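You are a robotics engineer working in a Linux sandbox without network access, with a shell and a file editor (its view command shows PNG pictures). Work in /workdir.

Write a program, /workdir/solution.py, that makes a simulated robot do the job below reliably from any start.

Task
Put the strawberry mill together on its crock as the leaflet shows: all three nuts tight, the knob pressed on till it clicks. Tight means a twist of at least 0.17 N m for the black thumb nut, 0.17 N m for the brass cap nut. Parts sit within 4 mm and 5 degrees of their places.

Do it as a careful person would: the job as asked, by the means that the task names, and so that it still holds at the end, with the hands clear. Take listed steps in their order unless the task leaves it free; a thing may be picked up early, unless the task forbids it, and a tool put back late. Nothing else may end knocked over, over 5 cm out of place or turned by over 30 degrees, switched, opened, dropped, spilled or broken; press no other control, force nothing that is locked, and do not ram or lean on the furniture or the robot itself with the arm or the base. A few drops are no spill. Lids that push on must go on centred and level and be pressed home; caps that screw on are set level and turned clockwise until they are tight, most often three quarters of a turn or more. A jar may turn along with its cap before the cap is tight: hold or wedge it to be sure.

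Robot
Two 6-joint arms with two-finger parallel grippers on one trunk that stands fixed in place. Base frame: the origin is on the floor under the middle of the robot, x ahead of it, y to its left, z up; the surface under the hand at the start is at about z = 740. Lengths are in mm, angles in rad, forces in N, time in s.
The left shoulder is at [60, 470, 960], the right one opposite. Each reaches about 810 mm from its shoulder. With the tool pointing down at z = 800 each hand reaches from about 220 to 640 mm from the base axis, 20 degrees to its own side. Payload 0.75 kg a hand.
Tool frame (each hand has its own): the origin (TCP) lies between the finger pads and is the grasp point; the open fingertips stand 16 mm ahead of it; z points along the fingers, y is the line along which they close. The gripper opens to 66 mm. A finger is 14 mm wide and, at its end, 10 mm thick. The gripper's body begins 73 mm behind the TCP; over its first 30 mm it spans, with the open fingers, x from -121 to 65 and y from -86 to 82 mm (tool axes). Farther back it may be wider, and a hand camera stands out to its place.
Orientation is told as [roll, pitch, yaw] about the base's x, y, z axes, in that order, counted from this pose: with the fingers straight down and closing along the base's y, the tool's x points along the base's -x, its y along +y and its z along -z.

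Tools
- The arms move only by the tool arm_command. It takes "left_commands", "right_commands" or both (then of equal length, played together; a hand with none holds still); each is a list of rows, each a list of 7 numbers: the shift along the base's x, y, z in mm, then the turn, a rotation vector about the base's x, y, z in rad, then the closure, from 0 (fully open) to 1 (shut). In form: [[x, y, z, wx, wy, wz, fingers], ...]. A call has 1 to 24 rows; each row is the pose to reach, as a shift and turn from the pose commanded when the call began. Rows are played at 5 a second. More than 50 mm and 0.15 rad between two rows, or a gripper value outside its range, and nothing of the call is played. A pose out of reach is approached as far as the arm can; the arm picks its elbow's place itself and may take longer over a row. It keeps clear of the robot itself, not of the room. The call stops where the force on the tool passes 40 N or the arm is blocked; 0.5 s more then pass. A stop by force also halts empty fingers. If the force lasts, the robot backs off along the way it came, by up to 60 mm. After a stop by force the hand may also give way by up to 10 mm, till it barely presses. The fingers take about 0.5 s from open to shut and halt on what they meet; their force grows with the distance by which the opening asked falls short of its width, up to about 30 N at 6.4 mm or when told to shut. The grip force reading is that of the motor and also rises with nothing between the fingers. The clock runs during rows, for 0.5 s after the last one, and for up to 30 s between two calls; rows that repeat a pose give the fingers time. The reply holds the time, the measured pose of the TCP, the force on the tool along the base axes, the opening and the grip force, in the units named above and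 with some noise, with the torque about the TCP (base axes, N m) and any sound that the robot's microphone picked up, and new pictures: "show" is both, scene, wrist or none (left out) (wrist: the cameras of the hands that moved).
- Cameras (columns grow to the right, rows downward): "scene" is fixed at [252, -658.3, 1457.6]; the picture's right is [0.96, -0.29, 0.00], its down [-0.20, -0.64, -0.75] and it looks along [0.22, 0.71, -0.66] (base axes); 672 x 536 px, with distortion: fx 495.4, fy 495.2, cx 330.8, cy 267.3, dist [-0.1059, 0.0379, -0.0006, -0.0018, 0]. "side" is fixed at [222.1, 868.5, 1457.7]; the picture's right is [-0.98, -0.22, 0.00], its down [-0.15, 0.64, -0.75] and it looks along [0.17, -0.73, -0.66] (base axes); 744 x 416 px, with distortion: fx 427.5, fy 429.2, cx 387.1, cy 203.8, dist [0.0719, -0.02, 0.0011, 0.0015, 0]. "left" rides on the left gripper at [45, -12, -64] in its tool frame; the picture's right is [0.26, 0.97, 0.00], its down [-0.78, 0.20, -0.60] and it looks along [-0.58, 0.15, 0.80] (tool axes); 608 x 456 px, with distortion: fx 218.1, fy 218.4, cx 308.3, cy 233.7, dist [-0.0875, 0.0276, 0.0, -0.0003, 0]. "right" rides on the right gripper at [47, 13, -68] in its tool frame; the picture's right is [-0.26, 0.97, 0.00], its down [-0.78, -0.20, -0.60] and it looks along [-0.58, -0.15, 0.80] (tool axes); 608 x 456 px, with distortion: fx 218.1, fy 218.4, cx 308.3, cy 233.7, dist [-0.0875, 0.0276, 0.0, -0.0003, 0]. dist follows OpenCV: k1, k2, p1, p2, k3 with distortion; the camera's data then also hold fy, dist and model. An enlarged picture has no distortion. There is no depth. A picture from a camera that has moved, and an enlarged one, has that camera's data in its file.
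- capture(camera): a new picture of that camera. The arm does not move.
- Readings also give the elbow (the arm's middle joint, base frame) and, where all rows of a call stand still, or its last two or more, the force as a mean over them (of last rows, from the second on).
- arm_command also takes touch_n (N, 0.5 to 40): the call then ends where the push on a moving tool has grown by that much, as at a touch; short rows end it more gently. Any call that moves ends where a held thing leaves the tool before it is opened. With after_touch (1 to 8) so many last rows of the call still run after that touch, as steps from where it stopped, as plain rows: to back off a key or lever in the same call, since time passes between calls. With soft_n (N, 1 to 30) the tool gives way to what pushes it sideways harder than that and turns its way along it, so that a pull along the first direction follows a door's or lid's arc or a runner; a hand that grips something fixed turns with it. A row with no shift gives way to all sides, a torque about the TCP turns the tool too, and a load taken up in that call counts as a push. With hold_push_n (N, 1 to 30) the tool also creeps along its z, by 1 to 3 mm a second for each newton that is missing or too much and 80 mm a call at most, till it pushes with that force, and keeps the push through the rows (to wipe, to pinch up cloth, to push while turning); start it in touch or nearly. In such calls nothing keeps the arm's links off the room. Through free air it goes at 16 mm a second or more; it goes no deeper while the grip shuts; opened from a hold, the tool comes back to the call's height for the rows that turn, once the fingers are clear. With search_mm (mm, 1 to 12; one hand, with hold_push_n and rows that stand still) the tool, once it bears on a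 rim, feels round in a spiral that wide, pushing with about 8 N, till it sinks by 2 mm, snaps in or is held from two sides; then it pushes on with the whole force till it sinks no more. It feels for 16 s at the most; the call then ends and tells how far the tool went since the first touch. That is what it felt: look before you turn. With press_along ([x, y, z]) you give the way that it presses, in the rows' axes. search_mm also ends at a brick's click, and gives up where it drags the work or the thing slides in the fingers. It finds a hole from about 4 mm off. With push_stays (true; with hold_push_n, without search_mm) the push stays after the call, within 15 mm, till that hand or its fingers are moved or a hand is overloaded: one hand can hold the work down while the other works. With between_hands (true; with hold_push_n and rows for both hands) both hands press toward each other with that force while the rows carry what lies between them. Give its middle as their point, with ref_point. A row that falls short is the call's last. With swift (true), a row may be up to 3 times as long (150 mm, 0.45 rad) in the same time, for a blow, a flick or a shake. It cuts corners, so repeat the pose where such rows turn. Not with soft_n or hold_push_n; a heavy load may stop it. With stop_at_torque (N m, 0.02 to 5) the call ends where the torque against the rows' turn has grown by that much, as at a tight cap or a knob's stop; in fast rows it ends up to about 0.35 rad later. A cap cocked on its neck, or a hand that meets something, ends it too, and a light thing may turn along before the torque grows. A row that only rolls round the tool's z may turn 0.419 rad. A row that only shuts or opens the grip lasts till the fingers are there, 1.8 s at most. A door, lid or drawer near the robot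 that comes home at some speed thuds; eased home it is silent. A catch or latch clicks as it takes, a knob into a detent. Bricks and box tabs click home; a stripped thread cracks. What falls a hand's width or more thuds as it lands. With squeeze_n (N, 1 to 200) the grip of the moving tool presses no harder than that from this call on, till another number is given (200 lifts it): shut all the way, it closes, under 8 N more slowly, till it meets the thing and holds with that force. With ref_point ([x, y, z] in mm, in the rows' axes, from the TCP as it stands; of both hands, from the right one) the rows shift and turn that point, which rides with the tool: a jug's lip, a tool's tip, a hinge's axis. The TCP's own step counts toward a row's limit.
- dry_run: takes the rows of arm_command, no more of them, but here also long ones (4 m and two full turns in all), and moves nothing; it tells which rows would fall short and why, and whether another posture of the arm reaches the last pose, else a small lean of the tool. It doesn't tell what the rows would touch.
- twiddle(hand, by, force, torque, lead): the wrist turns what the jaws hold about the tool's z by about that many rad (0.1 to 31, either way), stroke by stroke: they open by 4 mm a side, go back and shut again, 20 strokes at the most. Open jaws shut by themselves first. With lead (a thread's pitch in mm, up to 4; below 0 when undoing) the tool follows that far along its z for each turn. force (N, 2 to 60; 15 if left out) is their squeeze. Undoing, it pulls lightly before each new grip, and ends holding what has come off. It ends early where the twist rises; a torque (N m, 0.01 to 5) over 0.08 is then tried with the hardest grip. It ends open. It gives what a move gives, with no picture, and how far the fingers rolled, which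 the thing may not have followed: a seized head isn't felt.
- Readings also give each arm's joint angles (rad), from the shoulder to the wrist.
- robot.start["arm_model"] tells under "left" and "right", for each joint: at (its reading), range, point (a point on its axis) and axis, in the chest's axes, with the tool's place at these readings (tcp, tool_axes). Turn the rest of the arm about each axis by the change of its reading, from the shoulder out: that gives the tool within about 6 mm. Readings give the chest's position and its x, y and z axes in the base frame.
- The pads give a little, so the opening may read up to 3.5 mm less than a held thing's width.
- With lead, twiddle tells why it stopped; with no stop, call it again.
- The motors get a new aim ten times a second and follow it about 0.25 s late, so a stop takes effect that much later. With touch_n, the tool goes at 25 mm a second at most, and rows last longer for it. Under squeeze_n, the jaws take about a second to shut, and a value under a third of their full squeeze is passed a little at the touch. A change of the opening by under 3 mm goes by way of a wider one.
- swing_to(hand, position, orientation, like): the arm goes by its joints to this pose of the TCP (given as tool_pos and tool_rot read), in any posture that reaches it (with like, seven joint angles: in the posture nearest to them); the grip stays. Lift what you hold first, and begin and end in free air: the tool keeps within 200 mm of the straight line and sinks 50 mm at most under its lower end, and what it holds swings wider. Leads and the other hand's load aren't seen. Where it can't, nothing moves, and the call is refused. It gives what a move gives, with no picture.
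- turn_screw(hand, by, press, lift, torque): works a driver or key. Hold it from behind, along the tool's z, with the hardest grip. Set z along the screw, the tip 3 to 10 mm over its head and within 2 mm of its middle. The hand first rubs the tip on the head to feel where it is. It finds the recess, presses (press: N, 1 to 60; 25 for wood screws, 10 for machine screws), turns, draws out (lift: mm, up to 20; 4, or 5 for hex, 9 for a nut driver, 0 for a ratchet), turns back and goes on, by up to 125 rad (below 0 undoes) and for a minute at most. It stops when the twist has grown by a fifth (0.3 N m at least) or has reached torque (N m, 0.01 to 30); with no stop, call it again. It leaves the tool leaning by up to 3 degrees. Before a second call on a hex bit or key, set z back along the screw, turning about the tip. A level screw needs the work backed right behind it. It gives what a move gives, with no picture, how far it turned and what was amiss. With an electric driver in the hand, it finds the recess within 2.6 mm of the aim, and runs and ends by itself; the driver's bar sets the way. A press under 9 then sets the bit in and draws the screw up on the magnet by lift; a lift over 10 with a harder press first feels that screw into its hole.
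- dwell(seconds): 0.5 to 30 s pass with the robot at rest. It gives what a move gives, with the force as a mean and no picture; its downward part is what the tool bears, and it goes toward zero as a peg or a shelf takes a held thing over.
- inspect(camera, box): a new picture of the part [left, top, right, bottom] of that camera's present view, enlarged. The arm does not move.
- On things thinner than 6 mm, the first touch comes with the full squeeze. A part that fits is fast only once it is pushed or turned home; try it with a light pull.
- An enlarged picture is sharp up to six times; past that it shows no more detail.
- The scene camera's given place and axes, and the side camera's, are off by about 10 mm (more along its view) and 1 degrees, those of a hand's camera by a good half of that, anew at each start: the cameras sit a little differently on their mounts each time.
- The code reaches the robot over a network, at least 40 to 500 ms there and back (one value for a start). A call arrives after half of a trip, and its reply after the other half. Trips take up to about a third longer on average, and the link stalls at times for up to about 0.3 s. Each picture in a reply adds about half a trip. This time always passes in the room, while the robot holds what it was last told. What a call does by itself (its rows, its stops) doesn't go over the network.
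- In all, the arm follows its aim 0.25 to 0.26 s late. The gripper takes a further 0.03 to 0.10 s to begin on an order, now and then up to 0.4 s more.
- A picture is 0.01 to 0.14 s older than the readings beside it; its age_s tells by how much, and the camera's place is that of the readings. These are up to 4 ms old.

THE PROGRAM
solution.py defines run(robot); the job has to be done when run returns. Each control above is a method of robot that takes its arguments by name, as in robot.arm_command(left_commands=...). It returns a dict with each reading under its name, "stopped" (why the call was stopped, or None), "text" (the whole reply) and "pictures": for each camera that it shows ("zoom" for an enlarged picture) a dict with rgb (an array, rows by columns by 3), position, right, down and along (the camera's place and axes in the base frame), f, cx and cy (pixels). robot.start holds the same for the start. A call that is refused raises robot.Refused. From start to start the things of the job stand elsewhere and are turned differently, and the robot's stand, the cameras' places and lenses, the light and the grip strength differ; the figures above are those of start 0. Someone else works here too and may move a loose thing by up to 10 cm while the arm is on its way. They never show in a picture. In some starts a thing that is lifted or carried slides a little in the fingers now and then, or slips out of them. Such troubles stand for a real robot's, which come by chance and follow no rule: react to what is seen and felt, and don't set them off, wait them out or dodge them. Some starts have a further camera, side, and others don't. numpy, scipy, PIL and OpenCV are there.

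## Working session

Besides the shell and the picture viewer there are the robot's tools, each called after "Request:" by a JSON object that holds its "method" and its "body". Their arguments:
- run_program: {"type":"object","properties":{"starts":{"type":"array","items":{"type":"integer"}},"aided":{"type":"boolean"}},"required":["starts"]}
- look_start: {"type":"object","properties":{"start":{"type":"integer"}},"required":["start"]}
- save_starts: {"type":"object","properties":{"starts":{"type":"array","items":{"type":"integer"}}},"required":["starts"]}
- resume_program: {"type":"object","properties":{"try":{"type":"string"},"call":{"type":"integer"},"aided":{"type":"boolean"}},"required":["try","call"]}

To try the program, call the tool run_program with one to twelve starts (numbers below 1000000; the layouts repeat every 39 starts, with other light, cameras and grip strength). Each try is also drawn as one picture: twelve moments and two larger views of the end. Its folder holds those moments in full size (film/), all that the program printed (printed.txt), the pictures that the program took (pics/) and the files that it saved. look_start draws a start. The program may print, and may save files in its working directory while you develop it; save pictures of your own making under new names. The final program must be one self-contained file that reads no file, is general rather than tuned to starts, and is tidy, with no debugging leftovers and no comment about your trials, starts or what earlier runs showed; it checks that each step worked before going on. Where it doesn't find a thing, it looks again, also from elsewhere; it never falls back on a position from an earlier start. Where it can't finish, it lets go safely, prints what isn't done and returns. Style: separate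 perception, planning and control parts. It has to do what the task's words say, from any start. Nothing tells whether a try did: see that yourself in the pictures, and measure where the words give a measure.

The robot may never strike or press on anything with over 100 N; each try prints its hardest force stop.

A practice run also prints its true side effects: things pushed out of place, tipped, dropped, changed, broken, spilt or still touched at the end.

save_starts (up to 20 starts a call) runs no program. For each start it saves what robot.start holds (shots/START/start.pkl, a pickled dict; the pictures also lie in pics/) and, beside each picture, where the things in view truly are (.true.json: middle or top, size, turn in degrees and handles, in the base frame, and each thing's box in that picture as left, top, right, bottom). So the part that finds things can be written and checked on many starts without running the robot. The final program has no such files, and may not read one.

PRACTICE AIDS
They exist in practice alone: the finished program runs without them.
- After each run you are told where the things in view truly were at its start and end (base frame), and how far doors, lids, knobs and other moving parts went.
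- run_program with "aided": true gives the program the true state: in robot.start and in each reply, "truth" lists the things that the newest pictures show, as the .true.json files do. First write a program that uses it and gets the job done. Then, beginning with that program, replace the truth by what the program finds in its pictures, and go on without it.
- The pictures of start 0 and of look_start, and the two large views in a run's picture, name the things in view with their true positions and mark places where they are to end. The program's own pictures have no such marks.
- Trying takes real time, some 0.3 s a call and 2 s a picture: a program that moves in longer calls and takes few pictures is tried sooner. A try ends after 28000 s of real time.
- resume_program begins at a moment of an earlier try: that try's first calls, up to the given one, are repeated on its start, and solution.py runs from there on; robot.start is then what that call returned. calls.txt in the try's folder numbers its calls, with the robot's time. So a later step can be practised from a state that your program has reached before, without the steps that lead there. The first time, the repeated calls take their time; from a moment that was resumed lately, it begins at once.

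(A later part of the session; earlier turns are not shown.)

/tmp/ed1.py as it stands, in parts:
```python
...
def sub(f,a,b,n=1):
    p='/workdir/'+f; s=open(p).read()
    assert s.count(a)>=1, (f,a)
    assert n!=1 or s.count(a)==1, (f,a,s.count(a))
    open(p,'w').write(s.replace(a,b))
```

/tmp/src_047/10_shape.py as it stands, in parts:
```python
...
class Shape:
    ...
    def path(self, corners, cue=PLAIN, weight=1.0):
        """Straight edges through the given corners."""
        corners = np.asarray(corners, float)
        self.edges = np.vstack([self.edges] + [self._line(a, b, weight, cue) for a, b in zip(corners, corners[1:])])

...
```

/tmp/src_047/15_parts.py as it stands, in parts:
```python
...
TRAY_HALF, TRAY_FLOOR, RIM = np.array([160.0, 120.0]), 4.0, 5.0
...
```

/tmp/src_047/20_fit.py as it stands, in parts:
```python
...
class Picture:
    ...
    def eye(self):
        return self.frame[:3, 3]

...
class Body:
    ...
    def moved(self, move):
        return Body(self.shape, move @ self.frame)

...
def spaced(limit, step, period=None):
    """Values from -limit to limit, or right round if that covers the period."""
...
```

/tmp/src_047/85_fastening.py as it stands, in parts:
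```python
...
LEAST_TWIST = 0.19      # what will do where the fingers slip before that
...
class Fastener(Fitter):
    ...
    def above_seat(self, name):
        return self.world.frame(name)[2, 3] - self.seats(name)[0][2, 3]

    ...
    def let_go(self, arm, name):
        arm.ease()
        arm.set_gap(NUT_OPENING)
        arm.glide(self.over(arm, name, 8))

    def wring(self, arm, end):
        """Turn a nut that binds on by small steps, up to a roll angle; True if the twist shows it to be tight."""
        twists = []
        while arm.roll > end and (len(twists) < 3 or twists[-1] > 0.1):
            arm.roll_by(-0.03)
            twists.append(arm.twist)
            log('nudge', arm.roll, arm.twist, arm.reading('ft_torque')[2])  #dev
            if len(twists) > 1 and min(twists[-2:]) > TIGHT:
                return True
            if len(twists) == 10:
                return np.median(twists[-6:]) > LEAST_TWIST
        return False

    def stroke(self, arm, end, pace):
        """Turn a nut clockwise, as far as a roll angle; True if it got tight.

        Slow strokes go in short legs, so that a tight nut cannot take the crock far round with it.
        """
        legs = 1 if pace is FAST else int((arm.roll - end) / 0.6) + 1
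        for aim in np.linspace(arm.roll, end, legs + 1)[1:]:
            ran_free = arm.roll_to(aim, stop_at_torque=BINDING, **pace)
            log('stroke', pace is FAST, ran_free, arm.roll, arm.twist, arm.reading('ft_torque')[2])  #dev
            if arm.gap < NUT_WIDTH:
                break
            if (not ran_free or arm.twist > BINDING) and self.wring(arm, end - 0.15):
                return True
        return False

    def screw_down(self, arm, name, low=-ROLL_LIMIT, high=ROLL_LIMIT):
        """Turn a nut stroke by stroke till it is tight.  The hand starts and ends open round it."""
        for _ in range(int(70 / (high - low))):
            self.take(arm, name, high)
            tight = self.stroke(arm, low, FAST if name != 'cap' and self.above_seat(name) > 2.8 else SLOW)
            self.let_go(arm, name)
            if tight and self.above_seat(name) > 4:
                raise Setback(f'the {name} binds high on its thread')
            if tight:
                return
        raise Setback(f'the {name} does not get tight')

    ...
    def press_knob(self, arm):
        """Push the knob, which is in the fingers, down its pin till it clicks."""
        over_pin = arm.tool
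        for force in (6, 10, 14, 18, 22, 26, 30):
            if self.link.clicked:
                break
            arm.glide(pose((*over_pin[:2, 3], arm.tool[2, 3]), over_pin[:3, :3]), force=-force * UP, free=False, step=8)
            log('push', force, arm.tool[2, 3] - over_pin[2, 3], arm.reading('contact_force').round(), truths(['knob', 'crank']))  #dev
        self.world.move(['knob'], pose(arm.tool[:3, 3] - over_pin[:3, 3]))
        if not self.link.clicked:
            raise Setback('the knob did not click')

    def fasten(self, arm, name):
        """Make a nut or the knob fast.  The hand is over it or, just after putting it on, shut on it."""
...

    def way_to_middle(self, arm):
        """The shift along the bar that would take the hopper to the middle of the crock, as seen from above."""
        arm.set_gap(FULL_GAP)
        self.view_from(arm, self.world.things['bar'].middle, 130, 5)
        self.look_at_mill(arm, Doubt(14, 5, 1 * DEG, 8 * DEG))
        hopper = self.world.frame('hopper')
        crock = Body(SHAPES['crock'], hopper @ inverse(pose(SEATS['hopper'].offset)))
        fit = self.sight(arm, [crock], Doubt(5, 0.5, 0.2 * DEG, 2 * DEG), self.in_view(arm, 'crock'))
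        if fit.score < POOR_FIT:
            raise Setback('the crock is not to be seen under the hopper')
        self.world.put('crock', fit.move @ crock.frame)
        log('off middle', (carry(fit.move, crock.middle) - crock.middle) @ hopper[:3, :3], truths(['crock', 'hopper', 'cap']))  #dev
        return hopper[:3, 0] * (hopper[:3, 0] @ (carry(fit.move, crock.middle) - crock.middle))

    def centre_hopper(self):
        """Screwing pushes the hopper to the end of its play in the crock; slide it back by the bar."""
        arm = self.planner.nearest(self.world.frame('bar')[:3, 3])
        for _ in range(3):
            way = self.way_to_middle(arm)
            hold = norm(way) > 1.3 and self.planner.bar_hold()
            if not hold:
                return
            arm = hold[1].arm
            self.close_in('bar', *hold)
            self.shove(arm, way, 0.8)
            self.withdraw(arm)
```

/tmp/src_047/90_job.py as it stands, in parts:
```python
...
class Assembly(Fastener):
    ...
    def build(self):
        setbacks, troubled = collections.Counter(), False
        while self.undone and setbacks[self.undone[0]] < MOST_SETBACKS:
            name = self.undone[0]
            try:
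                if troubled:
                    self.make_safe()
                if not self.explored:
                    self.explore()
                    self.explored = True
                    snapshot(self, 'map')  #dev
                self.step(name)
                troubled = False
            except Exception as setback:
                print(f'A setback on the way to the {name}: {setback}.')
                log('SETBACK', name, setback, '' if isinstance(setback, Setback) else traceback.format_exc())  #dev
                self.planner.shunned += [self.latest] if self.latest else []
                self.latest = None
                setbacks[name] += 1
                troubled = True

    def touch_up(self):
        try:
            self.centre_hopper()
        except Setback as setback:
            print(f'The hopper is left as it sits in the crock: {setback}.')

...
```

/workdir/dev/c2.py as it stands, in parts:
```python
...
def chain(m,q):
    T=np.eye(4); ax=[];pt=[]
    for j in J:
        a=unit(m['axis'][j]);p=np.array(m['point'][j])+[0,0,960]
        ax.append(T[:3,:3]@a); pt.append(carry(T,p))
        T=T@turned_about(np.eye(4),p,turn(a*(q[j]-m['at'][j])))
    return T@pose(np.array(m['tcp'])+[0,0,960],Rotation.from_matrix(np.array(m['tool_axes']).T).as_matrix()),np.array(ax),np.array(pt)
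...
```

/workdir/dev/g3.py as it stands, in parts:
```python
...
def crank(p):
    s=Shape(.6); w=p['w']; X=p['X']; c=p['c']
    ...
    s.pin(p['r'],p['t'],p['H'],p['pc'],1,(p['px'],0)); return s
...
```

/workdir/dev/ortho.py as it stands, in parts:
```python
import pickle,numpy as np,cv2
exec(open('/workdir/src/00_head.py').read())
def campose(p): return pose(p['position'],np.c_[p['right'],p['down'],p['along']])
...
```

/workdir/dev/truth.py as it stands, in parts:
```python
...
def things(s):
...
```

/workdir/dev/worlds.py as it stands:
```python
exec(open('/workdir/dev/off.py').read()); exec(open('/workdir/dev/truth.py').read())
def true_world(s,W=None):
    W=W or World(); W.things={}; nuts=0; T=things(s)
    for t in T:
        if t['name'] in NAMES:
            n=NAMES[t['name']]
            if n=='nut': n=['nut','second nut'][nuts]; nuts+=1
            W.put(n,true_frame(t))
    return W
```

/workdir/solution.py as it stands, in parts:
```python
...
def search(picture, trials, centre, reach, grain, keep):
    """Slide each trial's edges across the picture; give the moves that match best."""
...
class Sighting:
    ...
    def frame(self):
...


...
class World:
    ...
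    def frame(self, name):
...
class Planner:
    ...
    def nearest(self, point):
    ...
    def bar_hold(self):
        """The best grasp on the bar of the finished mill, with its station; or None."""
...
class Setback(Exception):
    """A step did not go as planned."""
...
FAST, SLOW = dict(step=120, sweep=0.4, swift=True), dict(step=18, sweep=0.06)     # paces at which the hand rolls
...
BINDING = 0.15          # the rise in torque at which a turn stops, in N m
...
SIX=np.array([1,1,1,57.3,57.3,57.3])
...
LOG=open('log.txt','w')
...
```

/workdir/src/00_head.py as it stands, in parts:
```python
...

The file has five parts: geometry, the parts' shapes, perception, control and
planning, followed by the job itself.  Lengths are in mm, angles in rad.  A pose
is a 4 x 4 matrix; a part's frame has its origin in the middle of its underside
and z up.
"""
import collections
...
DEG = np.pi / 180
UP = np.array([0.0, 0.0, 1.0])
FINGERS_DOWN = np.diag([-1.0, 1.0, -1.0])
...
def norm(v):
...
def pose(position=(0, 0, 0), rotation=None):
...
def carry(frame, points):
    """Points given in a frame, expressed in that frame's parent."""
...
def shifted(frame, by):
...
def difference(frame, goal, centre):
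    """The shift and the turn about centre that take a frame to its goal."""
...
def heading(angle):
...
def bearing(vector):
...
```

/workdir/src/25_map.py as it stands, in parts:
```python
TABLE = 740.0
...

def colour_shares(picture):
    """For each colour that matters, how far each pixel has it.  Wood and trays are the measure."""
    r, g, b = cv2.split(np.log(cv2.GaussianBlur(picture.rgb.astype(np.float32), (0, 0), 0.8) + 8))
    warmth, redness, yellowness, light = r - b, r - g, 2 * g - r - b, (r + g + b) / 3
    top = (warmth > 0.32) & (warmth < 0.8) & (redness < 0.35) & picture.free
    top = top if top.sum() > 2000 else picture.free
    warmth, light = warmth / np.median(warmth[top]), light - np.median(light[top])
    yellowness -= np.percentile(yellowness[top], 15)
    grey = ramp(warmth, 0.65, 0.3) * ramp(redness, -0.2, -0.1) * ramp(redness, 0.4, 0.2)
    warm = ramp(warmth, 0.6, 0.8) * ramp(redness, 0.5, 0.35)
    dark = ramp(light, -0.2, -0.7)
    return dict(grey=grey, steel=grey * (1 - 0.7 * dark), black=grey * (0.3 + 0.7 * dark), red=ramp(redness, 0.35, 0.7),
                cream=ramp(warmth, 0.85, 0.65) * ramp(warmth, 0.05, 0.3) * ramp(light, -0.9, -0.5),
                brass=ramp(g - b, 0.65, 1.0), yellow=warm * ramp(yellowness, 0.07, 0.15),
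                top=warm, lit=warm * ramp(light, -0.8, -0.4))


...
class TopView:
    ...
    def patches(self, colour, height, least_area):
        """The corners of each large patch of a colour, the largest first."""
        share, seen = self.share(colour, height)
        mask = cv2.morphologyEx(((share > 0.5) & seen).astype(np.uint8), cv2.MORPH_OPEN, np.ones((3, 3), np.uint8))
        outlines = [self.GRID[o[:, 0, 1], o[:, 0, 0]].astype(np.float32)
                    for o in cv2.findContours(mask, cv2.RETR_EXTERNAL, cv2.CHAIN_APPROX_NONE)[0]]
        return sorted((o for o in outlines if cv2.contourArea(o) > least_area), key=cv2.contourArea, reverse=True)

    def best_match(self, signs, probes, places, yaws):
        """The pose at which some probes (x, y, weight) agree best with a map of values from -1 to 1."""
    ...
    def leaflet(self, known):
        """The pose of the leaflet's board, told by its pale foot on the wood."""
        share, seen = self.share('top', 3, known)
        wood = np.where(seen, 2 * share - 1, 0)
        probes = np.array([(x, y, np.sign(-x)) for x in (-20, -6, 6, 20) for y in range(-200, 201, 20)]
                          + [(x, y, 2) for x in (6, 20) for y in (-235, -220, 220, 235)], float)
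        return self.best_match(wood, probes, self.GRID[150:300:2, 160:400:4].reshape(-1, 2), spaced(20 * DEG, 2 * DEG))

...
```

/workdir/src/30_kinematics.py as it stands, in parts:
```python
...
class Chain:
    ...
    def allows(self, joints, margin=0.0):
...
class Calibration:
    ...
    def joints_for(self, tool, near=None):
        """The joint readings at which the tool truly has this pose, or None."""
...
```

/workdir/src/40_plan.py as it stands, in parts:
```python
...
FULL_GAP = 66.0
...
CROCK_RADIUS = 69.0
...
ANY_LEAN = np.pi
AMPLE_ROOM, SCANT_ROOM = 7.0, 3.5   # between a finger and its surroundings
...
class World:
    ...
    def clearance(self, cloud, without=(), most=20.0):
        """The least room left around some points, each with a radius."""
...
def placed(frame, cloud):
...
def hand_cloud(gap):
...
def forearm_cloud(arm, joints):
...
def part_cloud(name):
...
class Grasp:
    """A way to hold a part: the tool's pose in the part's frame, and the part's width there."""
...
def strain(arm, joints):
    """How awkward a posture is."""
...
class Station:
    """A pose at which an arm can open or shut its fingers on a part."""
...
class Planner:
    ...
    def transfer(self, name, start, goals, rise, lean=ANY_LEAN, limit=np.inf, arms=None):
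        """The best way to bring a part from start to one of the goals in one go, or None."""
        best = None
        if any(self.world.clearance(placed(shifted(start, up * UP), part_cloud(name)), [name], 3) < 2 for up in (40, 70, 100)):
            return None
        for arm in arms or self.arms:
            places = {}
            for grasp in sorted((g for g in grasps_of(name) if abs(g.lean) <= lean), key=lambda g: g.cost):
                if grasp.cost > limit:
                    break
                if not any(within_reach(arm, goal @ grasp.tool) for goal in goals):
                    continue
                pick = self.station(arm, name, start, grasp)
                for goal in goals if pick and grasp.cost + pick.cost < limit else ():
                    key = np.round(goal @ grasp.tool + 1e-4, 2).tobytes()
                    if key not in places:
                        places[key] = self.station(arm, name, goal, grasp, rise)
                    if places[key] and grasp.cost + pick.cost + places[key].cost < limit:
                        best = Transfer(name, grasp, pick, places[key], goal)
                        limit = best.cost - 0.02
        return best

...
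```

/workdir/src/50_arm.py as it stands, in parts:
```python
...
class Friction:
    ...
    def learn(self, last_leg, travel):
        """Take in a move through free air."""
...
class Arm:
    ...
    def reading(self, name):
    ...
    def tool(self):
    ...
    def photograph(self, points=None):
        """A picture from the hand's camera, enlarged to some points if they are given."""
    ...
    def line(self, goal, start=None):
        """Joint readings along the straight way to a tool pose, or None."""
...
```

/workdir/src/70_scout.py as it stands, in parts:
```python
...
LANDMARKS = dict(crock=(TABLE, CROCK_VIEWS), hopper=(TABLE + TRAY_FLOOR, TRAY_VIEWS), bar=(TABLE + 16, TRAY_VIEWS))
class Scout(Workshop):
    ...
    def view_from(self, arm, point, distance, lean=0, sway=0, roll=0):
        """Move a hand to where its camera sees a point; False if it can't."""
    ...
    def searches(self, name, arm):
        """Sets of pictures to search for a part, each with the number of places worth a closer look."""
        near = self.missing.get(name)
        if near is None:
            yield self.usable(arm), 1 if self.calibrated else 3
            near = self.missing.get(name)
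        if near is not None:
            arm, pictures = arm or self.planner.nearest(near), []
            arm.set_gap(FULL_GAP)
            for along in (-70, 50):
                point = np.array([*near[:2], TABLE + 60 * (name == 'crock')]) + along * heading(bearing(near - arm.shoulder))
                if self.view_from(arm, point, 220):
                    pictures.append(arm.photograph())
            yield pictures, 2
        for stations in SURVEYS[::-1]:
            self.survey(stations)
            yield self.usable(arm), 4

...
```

```bash
cd /workdir; python - <<'E'
exec(open('/tmp/ed1.py').read())
f='src/85_fastening.py'
sub(f,'''    def way_to_middle(self, arm):
        """The shift along the bar that would take the hopper to the middle of the crock, as seen from above."""''',
'''    def way_to_middle(self, arm):
        """The shift along the bar that would take the hopper to the middle of the crock, as seen from above."""''')
sub(f,'''        """Screwing pushes the hopper to the end of its play in the crock; slide it back by the bar."""
        arm = self.planner.nearest(self.world.frame('bar')[:3, 3])
        for _ in range(3):
            way = self.way_to_middle(arm)
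            hold = norm(way) > 1.3 and self.planner.bar_hold()
''','''        """Screwing pushes the hopper to an end of its play in the crock, and the shaft leans towards the crank.

        Where the two add up, slide the hopper back by the bar.
        """
        arm = self.planner.nearest(self.world.frame('bar')[:3, 3])
        for _ in range(3):
            way = self.way_to_middle(arm)
            hold = way @ self.world.frame('crank')[:3, 0] < -0.9 and self.planner.bar_hold()
''')
sub(f,'''        """Turn a nut that binds on by small steps, up to a roll angle; True if the twist shows it to be tight."""''',
'''        """Turn a nut that binds on by small steps, up to a roll angle; give the twist if it shows the nut to be tight."""''')
sub(f,'''                return True
            if len(twists) == 10:
                return np.median(twists[-6:]) > LEAST_TWIST
        return False
''','''                return min(twists[-2:])
            if len(twists) == 10:
                return np.median(twists[-6:]) if np.median(twists[-6:]) > LEAST_TWIST else None
        return None
''')
sub(f,'''        """Turn a nut clockwise, as far as a roll angle; True if it got tight.
''','''        """Turn a nut clockwise, as far as a roll angle; give the twist if it got tight.
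''')
sub(f,'''            if (not ran_free or arm.twist > BINDING) and self.wring(arm, end - 0.15):
                return True
        return False
''','''            twist = (not ran_free or arm.twist > BINDING) and self.wring(arm, end - 0.15)
            if twist:
                return twist
        return None
''')
sub(f,'''            tight = self.stroke(arm, low, FAST if name != 'cap' and self.above_seat(name) > 2.8 else SLOW)
            self.let_go(arm, name)
            if tight and self.above_seat(name) > 4:
                raise Setback(f'the {name} binds high on its thread')
            if tight:
                return
''','''            twist = self.stroke(arm, low, FAST if name != 'cap' and self.above_seat(name) > 2.8 else SLOW)
            self.let_go(arm, name)
            if twist and self.above_seat(name) > 4:
                raise Setback(f'the {name} binds high on its thread')
            if twist:
                print(f'The {name} is tight: it bore a twist of {twist:.2f} N m.')
                return
''')
sub(f,'''            raise Setback('the knob did not click')
''','''            raise Setback('the knob did not click')
        print('The knob has clicked home.')
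''')
sub('src/90_job.py','''        except Setback as setback:
            print(f'The hopper is left''','''        except Exception as setback:
            print(f'The hopper is left''')
sub('src/00_head.py','''The file has five parts: geometry, the parts' shapes, perception, control and
planning, followed by the job itself.  Lengths are in mm, angles in rad.  A pose
is a 4 x 4 matrix; a part's frame has its origin in the middle of its underside
and z up.
''','''The leaflet's order is: hopper, sieve, paddle, bar, the two thumb nuts, crank,
cap nut, knob.

The file's parts, in their order:
  geometry     poses and turns
  shapes       edge and solid models of the parts, the trays and the fingers
  perception   maps of the table, and fits of the models to the hands' pictures
  kinematics   the arms' joints, and their errors as learnt from pictures
  planning     grasps, free places and ways through the room
  control      moves that allow for soft and sticking joints
  skills       moving, looking and holding; finding things; putting parts on; making them fast
  the job      the steps in their order, and recovery from setbacks

Lengths are in mm, angles in rad.  A pose is a 4 x 4 matrix; a part's frame has
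its origin in the middle of its underside and z up.
''')
E
dev/build.sh; python - <<'E'
import ast,re,collections
src=open('/workdir/solution.py').read(); t=ast.parse(src)
defs=collections.Counter()
for n in ast.walk(t):
    if isinstance(n,(ast.FunctionDef,ast.ClassDef)): defs[n.name]+=1
for n in t.body:
    if isinstance(n,ast.Assign):
        for x in ast.walk(n.targets[0]):
            if isinstance(x,ast.Name): defs[x.id]+=1
for n in ast.walk(t):
    if isinstance(n,ast.Attribute) and isinstance(n.ctx,ast.Store): defs[n.attr]+=1
for k,c in defs.items():
    if len(re.findall(r'\b'+k+r'\b',src))<=c and not k.startswith('__'): print('unused',k)
# unused locals
for f in ast.walk(t):
    if isinstance(f,ast.FunctionDef):
        st={x.id for x in ast.walk(f) if isinstance(x,ast.Name) and isinstance(x.ctx,ast.Store)}|{a.arg for a in f.args.args}
        ld={x.id for x in ast.walk(f) if isinstance(x,ast.Name) and isinstance(x.ctx,ast.Load)}
        u=st-ld-{'_','self'}
        if u: print('local',f.name,u)
print(max(map(len,src.split('\n'))), sum(len(l)>120 for l in src.split('\n')), sum(len(l)>130 for l in src.split('\n')))
print([l for l in src.split('\n') if re.search(r'\b(log|LOG|truths?|snapshot|SIX|err)\(',l) and 'np.log' not in l])
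E
```

```text
3067 solution.py
134 27 1
[]
```

```bash
cd /workdir; grep -n '.\{121,\}' src/*.py | grep -v '#dev$' | cut -c1-175
```

```text
src/10_shape.py:133:            self._surface = cKDTree(low + cell * (index[np.unique(index // 2 @ (1e8, 1e4, 1), return_index=True)[1]] + 0.5))
src/25_map.py:92:        """The edges of the table top, as line equations.  The floor can look like wood, so the near edge is fitted as a line."""
src/25_map.py:95:        near = self.best_match(np.where(seen, 2 * share - 1, 0), probes, self.GRID[10:160, 280], spaced(12 * DEG, 0.3 * DEG))
src/25_map.py:102:        strange = cv2.morphologyEx(((share < 0.15) & seen).astype(np.uint8), cv2.MORPH_OPEN, np.ones((12, 12), np.uint8))
src/25_map.py:110:        probes = np.vstack([np.c_[edge * (TRAY_HALF + out), np.full(len(edge), np.sign(-out))] for out in (-8, -3, 3, 8)])
src/25_map.py:140:        for kernel, least in (((away >= inner) & (away < radius), 0.8), ((away > radius + 4) & (away < 1.25 * radius + 13), 0.3)):
src/25_map.py:144:        peaks = (response == ndimage.maximum_filter(response, int(max(radius, 20) / self.CELL) * 2 + 1)) & (response > 0.2)
src/30_kinematics.py:106:        return np.sum(np.cross(tool[:3, 3] - 120 * tool[:3, 2] - points, -UP) * axes, 1) / (500, 500, 300, 200, 200, 200)
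src/32_calibrate.py:7:    distance = np.minimum(cv2.distanceTransform(dark, cv2.DIST_L2, 3) + cv2.distanceTransform(1 - dark, cv2.DIST_L2, 3), 12)
src/40_plan.py:197:            if joints is None or joints[4] < 0.1 or not arm.chain.allows(joints) or np.abs(joints - path[-1]).max() > 0.6:
src/40_plan.py:247:        if any(self.world.clearance(placed(shifted(start, up * UP), part_cloud(name)), [name], 3) < 2 for up in (40, 70, 100)):
src/40_plan.py:295:                station = Station(arm, tool, stops[0], 0, AMPLE_ROOM, max(strain(arm, joints) for joints in postures) / 2)
src/40_plan.py:311:        """Free places for a part, each in all its turns; first those that suit the arms and are far from some points."""
src/40_plan.py:338:        spots = self.spots(name, [(giver, 1), (taker, 1 if lean == ANY_LEAN else 3)], [self.world.frame('crock')[:3, 3]])
src/40_plan.py:422:            blocking[name] = (gaps.min(1) < min(CROCK_RADIUS + 15, gaps[0, 0] - 1)) | (gaps[:, -1] < min(125, gaps[0, 0] - 1))
src/40_plan.py:456:        grasps = [Grasp((x, 0, 3), yaw, lean * DEG, 26, 4) for x in (36, -36) for yaw in (0, np.pi) for lean in (0, 12, 24)]
src/40_plan.py:457:        holds = [(grasp, self.station(arm, 'bar', self.world.frame('bar'), grasp)) for grasp in grasps for arm in self.arms]
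src/40_plan.py:478:            return self.world.clearance(np.vstack([placed(arm.calibration.tool(joints), cloud), forearm_cloud(arm, joints)]), most=16)
src/40_plan.py:521:            if arm.calibration.joints_for(tool) is not None and self.world.clearance(placed(tool, hand_cloud(FULL_GAP))) > 15:
src/50_arm.py:92:        return pose(self.reading('tool_pos'), Rotation.from_euler('xyz', self.reading('tool_rot')).as_matrix() @ FINGERS_DOWN)
src/50_arm.py:163:            rows = [[*map(float, difference(base, aim, base[:3, 3])), self.closure] for aim in aims[first + 1:first + 25]]
src/50_arm.py:175:            self.friction.learn(moved if len(changes) == 1 else moved - changes[-2] + np.sign(moved) * self.friction.band,
src/60_skills.py:61:            picture = arm.photograph(np.vstack([points + way for way in np.vstack([np.eye(3), -np.eye(3)]) * doubt.shift]))
src/60_skills.py:69:        return held + [self.world.things[name] for name in self.mill if name not in without and name in self.world.things]
src/70_scout.py:69:        if not self.view_from(arm, carry(guess, shape.middle), 170 if name in LANDMARKS else 130, 10 * (name == 'crock')):
src/70_scout.py:103:                point = np.array([*near[:2], TABLE + 60 * (name == 'crock')]) + along * heading(bearing(near - arm.shoulder))
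src/85_fastening.py:59:        """Turn a nut that binds on by small steps, up to a roll angle; give the twist if it shows the nut to be tight."""
```

```bash
cd /workdir; rm -rf /tmp/src_049; cp -r src /tmp/src_049; python - <<'E'
exec(open('/tmp/ed1.py').read())
sub('src/10_shape.py','''            self._surface = cKDTree(low + cell * (index[np.unique(index // 2 @ (1e8, 1e4, 1), return_index=True)[1]] + 0.5))
''','''            index = index[np.unique(index // 2 @ (1e8, 1e4, 1), return_index=True)[1]]
            self._surface = cKDTree(low + cell * (index + 0.5))
''')
f='src/25_map.py'
sub(f,'''"""The edges of the table top, as line equations.  The floor can look like wood, so the near edge is fitted as a line."""''',
'''"""The edges of the table top, as line equations.  The floor can look like wood, so the near edge is fitted."""''')
sub(f,'''        near = self.best_match(np.where(seen, 2 * share - 1, 0), probes, self.GRID[10:160, 280], spaced(12 * DEG, 0.3 * DEG))
''','''        wood = np.where(seen, 2 * share - 1, 0)
        near = self.best_match(wood, probes, self.GRID[10:160, 280], spaced(12 * DEG, 0.3 * DEG))
''')
sub(f,'''        mask = cv2.morphologyEx(((share > 0.5) & seen).astype(np.uint8), cv2.MORPH_OPEN, np.ones((3, 3), np.uint8))
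''','''        mask = opened((share > 0.5) & seen, 3)
''')
sub(f,'''        strange = cv2.morphologyEx(((share < 0.15) & seen).astype(np.uint8), cv2.MORPH_OPEN, np.ones((12, 12), np.uint8))
''','''        strange = opened((share < 0.15) & seen, 12)
''')
sub(f,'''def colour_shares(picture):''','''def opened(mask, size):
    """A mask without what is narrower than so many cells."""
    return cv2.morphologyEx(mask.astype(np.uint8), cv2.MORPH_OPEN, np.ones((size, size), np.uint8))


def colour_shares(picture):''')
sub(f,'''        probes = np.vstack([np.c_[edge * (TRAY_HALF + out), np.full(len(edge), np.sign(-out))] for out in (-8, -3, 3, 8)])
''','''        probes = np.vstack([np.c_[edge * (TRAY_HALF + out), np.full(len(edge), np.sign(-out))]
                            for out in (-8, -3, 3, 8)])
''')
sub(f,'''        for kernel, least in (((away >= inner) & (away < radius), 0.8), ((away > radius + 4) & (away < 1.25 * radius + 13), 0.3)):
''','''        ring, surroundings = (away >= inner) & (away < radius), (away > radius + 4) & (away < 1.25 * radius + 13)
        for kernel, least in ((ring, 0.8), (surroundings, 0.3)):
''')
sub(f,'''        peaks = (response == ndimage.maximum_filter(response, int(max(radius, 20) / self.CELL) * 2 + 1)) & (response > 0.2)
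''','''        highest = ndimage.maximum_filter(response, int(max(radius, 20) / self.CELL) * 2 + 1)
        peaks = (response == highest) & (response > 0.2)
''')
sub('src/30_kinematics.py','''        return np.sum(np.cross(tool[:3, 3] - 120 * tool[:3, 2] - points, -UP) * axes, 1) / (500, 500, 300, 200, 200, 200)
''','''        levers = tool[:3, 3] - 120 * tool[:3, 2] - points
        return np.sum(np.cross(levers, -UP) * axes, 1) / (500, 500, 300, 200, 200, 200)
''')
sub('src/32_calibrate.py','''    distance = np.minimum(cv2.distanceTransform(dark, cv2.DIST_L2, 3) + cv2.distanceTransform(1 - dark, cv2.DIST_L2, 3), 12)
''','''    distance = np.minimum(sum(cv2.distanceTransform(mask, cv2.DIST_L2, 3) for mask in (dark, 1 - dark)), 12)
''')
f='src/40_plan.py'
sub(f,'''            if joints is None or joints[4] < 0.1 or not arm.chain.allows(joints) or np.abs(joints - path[-1]).max() > 0.6:
''','''            if (joints is None or joints[4] < 0.1 or not arm.chain.allows(joints)
                    or np.abs(joints - path[-1]).max() > 0.6):
''')
sub(f,'''        best = None
        if any(self.world.clearance(placed(shifted(start, up * UP), part_cloud(name)), [name], 3) < 2 for up in (40, 70, 100)):
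''','''        best, cloud = None, placed(start, part_cloud(name))
        if any(self.world.clearance(cloud + (0, 0, up, 0), [name], 3) < 2 for up in (40, 70, 100)):
''')
sub(f,'''                station = Station(arm, tool, stops[0], 0, AMPLE_ROOM, max(strain(arm, joints) for joints in postures) / 2)
''','''                cost = max(strain(arm, joints) for joints in postures) / 2
                station = Station(arm, tool, stops[0], 0, AMPLE_ROOM, cost)
''')
sub(f,'''"""Free places for a part, each in all its turns; first those that suit the arms and are far from some points."""''',
'''"""Free places for a part, each in all its turns; first those that suit the arms and lie far from avoid."""''')
sub(f,'''        spots = self.spots(name, [(giver, 1), (taker, 1 if lean == ANY_LEAN else 3)], [self.world.frame('crock')[:3, 3]])
''','''        weights = [(giver, 1), (taker, 1 if lean == ANY_LEAN else 3)]
        spots = self.spots(name, weights, [self.world.frame('crock')[:3, 3]])
''')
sub(f,'''            blocking[name] = (gaps.min(1) < min(CROCK_RADIUS + 15, gaps[0, 0] - 1)) | (gaps[:, -1] < min(125, gaps[0, 0] - 1))
''','''            struck = gaps.min(1) < min(CROCK_RADIUS + 15, gaps[0, 0] - 1)
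            blocking[name] = struck | (gaps[:, -1] < min(125, gaps[0, 0] - 1))
''')
sub(f,'''        grasps = [Grasp((x, 0, 3), yaw, lean * DEG, 26, 4) for x in (36, -36) for yaw in (0, np.pi) for lean in (0, 12, 24)]
        holds = [(grasp, self.station(arm, 'bar', self.world.frame('bar'), grasp)) for grasp in grasps for arm in self.arms]
''','''        grasps = [Grasp((x, 0, 3), yaw, lean * DEG, 26, 4)
                  for x in (36, -36) for yaw in (0, np.pi) for lean in (0, 12, 24)]
        holds = [(grasp, self.station(arm, 'bar', self.world.frame('bar'), grasp))
                 for grasp in grasps for arm in self.arms]
''')
sub(f,'''            return self.world.clearance(np.vstack([placed(arm.calibration.tool(joints), cloud), forearm_cloud(arm, joints)]), most=16)
''','''            hand = placed(arm.calibration.tool(joints), cloud)
            return self.world.clearance(np.vstack([hand, forearm_cloud(arm, joints)]), most=16)
''')
sub(f,'''            if arm.calibration.joints_for(tool) is not None and self.world.clearance(placed(tool, hand_cloud(FULL_GAP))) > 15:
''','''            if (arm.calibration.joints_for(tool) is not None
                    and self.world.clearance(placed(tool, hand_cloud(FULL_GAP))) > 15):
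''')
f='src/50_arm.py'
sub(f,'''        return pose(self.reading('tool_pos'), Rotation.from_euler('xyz', self.reading('tool_rot')).as_matrix() @ FINGERS_DOWN)
''','''        rotation = Rotation.from_euler('xyz', self.reading('tool_rot')).as_matrix()
        return pose(self.reading('tool_pos'), rotation @ FINGERS_DOWN)
''')
sub(f,'''            rows = [[*map(float, difference(base, aim, base[:3, 3])), self.closure] for aim in aims[first + 1:first + 25]]
''','''            rows = [[*map(float, difference(base, aim, base[:3, 3])), self.closure]
                    for aim in aims[first + 1:first + 25]]
''')
sub(f,'''            self.friction.learn(moved if len(changes) == 1 else moved - changes[-2] + np.sign(moved) * self.friction.band,
                                np.abs(moved[:5]).max())
''','''            last_leg = moved if len(changes) == 1 else moved - changes[-2] + np.sign(moved) * self.friction.band
            self.friction.learn(last_leg, np.abs(moved[:5]).max())
''')
f='src/60_skills.py'
sub(f,'''            picture = arm.photograph(np.vstack([points + way for way in np.vstack([np.eye(3), -np.eye(3)]) * doubt.shift]))
''','''            ways = np.vstack([np.eye(3), -np.eye(3)]) * doubt.shift
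            picture = arm.photograph(np.vstack([points + way for way in ways]))
''')
sub(f,'''        return held + [self.world.things[name] for name in self.mill if name not in without and name in self.world.things]
''','''        return held + [body for name, body in self.world.things.items() if name in self.mill and name not in without]
''')
f='src/70_scout.py'
sub(f,'''        if not self.view_from(arm, carry(guess, shape.middle), 170 if name in LANDMARKS else 130, 10 * (name == 'crock')):
''','''        distance = 170 if name in LANDMARKS else 130
        if not self.view_from(arm, carry(guess, shape.middle), distance, 10 * (name == 'crock')):
''')
sub(f,'''            for along in (-70, 50):
                point = np.array([*near[:2], TABLE + 60 * (name == 'crock')]) + along * heading(bearing(near - arm.shoulder))
                if self.view_from(arm, point, 220):
''','''            middle, out = np.array([*near[:2], TABLE + 60 * (name == 'crock')]), heading(bearing(near - arm.shoulder))
            for along in (-70, 50):
                if self.view_from(arm, middle + along * out, 220):
''')
sub('src/85_fastening.py','''"""Turn a nut that binds on by small steps, up to a roll angle; give the twist if it shows the nut to be tight."""''',
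'''"""Turn a nut that binds on by small steps, up to a roll angle; give the twist if it proves tight."""''')
E
grep -n '.\{121,\}' src/*.py | grep -v '#dev$' | cut -c1-175; dev/build.sh dev/harness.py dev/main.py; cat dev/p2.py | head -40
```

```text
3223 solution.py
exec(open('/workdir/dev/worlds.py').read())
job=offline('048_start55','hop'); W=job.world; PL=job.planner
for A in job.arms: A.calibration.errors[:]=0
def log(*a): pass
ORDER=list(SEATS); OUT=[]
def at(A,tool): A.joints=A.calibration.joints_for(tool)
def rest(A):
    o=0.1*np.sign(A.shoulder[1]); at(A,pose(A.shoulder + 260 * heading(o) + 50 * UP, pointing(o, 0.1)))
def pick(T):
    A=T.arm; rest(A); job.link.readings[A.side+'_finger_gap']=T.pick.opening
    OUT.append(f'{T.name[:3]}:{A.side[0]}{T.grasp.lean/DEG:.0f}/{T.cost:.1f}'+'!in'*(PL.route(A,T.pick.above) is None))
    W.things.pop(T.name); at(A,shifted(T.pick.tool,25*UP)); A.held=T.name; A.grip=inverse(T.grasp.tool); job.link.readings[A.side+'_finger_gap']=T.grasp.width
def travel(A,goal):
    if PL.route(A,goal) is None: OUT.append('!out')
def shift(T): pick(T); travel(T.arm,shifted(T.goal,25*UP)@T.grasp.tool); T.arm.held=None; W.put(T.name,T.goal)
def drag(T): W.move(job.mill,T.goal@inverse(W.frame('crock'))); OUT.append(f'->{T.goal[:2,3].round().astype(int).tolist()}{yaw_of(T.goal)/DEG:.0f}')
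def nudge(T): OUT.append(f'nudge:{T.name[:3]}{T.grasp.lean/DEG:.0f}'); W.put(T.name,T.goal)
job.nudge=nudge
job.pick,job.travel,job.shift,job.drag=pick,travel,shift,drag
def layout(s,meddle=None):
    global rng; rng=np.random.default_rng(s+100*int(os.environ.get('SEED',0)))
    true_world(s,W); W.clutter=np.zeros((0,2)); t=time.process_time(); job.mill=['crock']; job.undone=list(ORDER); OUT.clear()
    if 'right tray' not in W.things: return
    x=W.frame('right tray')[0,3]; fx=250 if x<470 else 300 if x<520 else 335 if x<570 else 400
    fx=round(x-205 if x<590 else 400,-1); W.table=np.array([[-1,0,fx],[0,-1,W.frame('right tray')[1,3]-200],[0,1,-800.],[1,0,-1000]])
    for n in ORDER:
        C=W.frame('crock'); OUT.append('|')
        try:
            if n not in W.things: raise Setback('unseen')
            if n=='hopper' or PL.awkwardness(C[:2,3],yaw_of(C),[n])>3.5: job.arrange()
            if meddle: meddle(n)
            T=job.fetch(n); T.arm.held=None; W.put(n,job.seats(n)[0] if n=='hopper' else T.goal)
        except Setback as e: pickle.dump((n,{k:b.frame for k,b in W.things.items()},W.table,list(job.mill),list(job.undone)),open(f'/tmp/dead_{s}_{n[:3]}_{os.environ.get("SEED",0)}.pkl','wb')); OUT.append(f'!!{n} {e}'); W.put(n,job.seats(n)[0])
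        job.mill.append(n); job.undone.remove(n)
        if n=='cap':
            A=PL.nearest(W.frame('cap')[:3,3]); bar=W.frame('bar'); y=yaw_of(bar)+np.pi*(bar[:3,0]@(A.shoulder-bar[:3,3])<0); W.put('crank',standing(*W.frame('crank')[:3,3],y))
    print(s,*OUT,'t%.0f'%(time.process_time()-t),flush=True)
rng=np.random.default_rng(int(os.environ.get('SEED',0)))
def beside_mill(n):
    if n in ('second nut','crank','knob','paddle'):
```

```bash
cd /workdir; sed -n 40,80p dev/p2.py; timeout 200 python dev/p2.py 3 10 2>&1 | tail -5
```

```text
    if n in ('second nut','crank','knob','paddle'):
        for _ in range(200):
            p=W.frame('crock')[:3,3]+rng.uniform(85,140)*heading(rng.uniform(-1.6,1.6)); F=standing(*p[:2],W.support(p),rng.uniform(0,6.3))
            if W.clearance(placed(shifted(F,6*UP),part_cloud(n)),[n])>5.5: W.put(n,F); return
def anywhere(n):
    if rng.random()<0.5:
        for _ in range(200):
            p=W.frame(n)[:3,3]+rng.uniform(40,110)*heading(rng.uniform(0,6.3)); F=standing(*p[:2],W.support(p),yaw_of(W.frame(n))+rng.uniform(-.5,.5))
            cl=placed(shifted(F,6*UP),part_cloud(n))
            if W.clearance(cl,[n])>5.5 and inside(W.table,cl[:,:3]).min()>2: W.put(n,F); OUT.append('*'); return
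for s in sys.argv[1:]: layout(int(s.rstrip('mr')),beside_mill if 'm' in s else anywhere if 'r' in s else None)
3 | ->[330, -92]-14 hop:l12/0.3 | sie:l24/0.9 | pad:l24/0.8 | bar:r0/0.2 | nut:r0/0.1 | sec:r24/1.3 sec:r0/0.2 | cra:r0/5.2 cra:r0/0.1 | cap:r24/0.8 cap:r0/0.2 | kno:r0/0.6 t51
10 | cra:r12/2.8 nut:r0/0.1 ->[482, -116]-1 hop:l45/2.3 | sie:l12/0.3 sie:r24/2.3 | pad:l12/0.2 pad:r12/0.7 | bar:r12/0.2 | ->[482, -116]-91 nut:r0/0.1 | ->[482, -124]-11 sec:r0/0.1 | cra:r12/0.3 | cap:r0/0.3 | ->[482, 132]-11 kno:r24/1.2 kno:r12/0.3 kno:l24/0.9 kno:l0/0.1 t30
```

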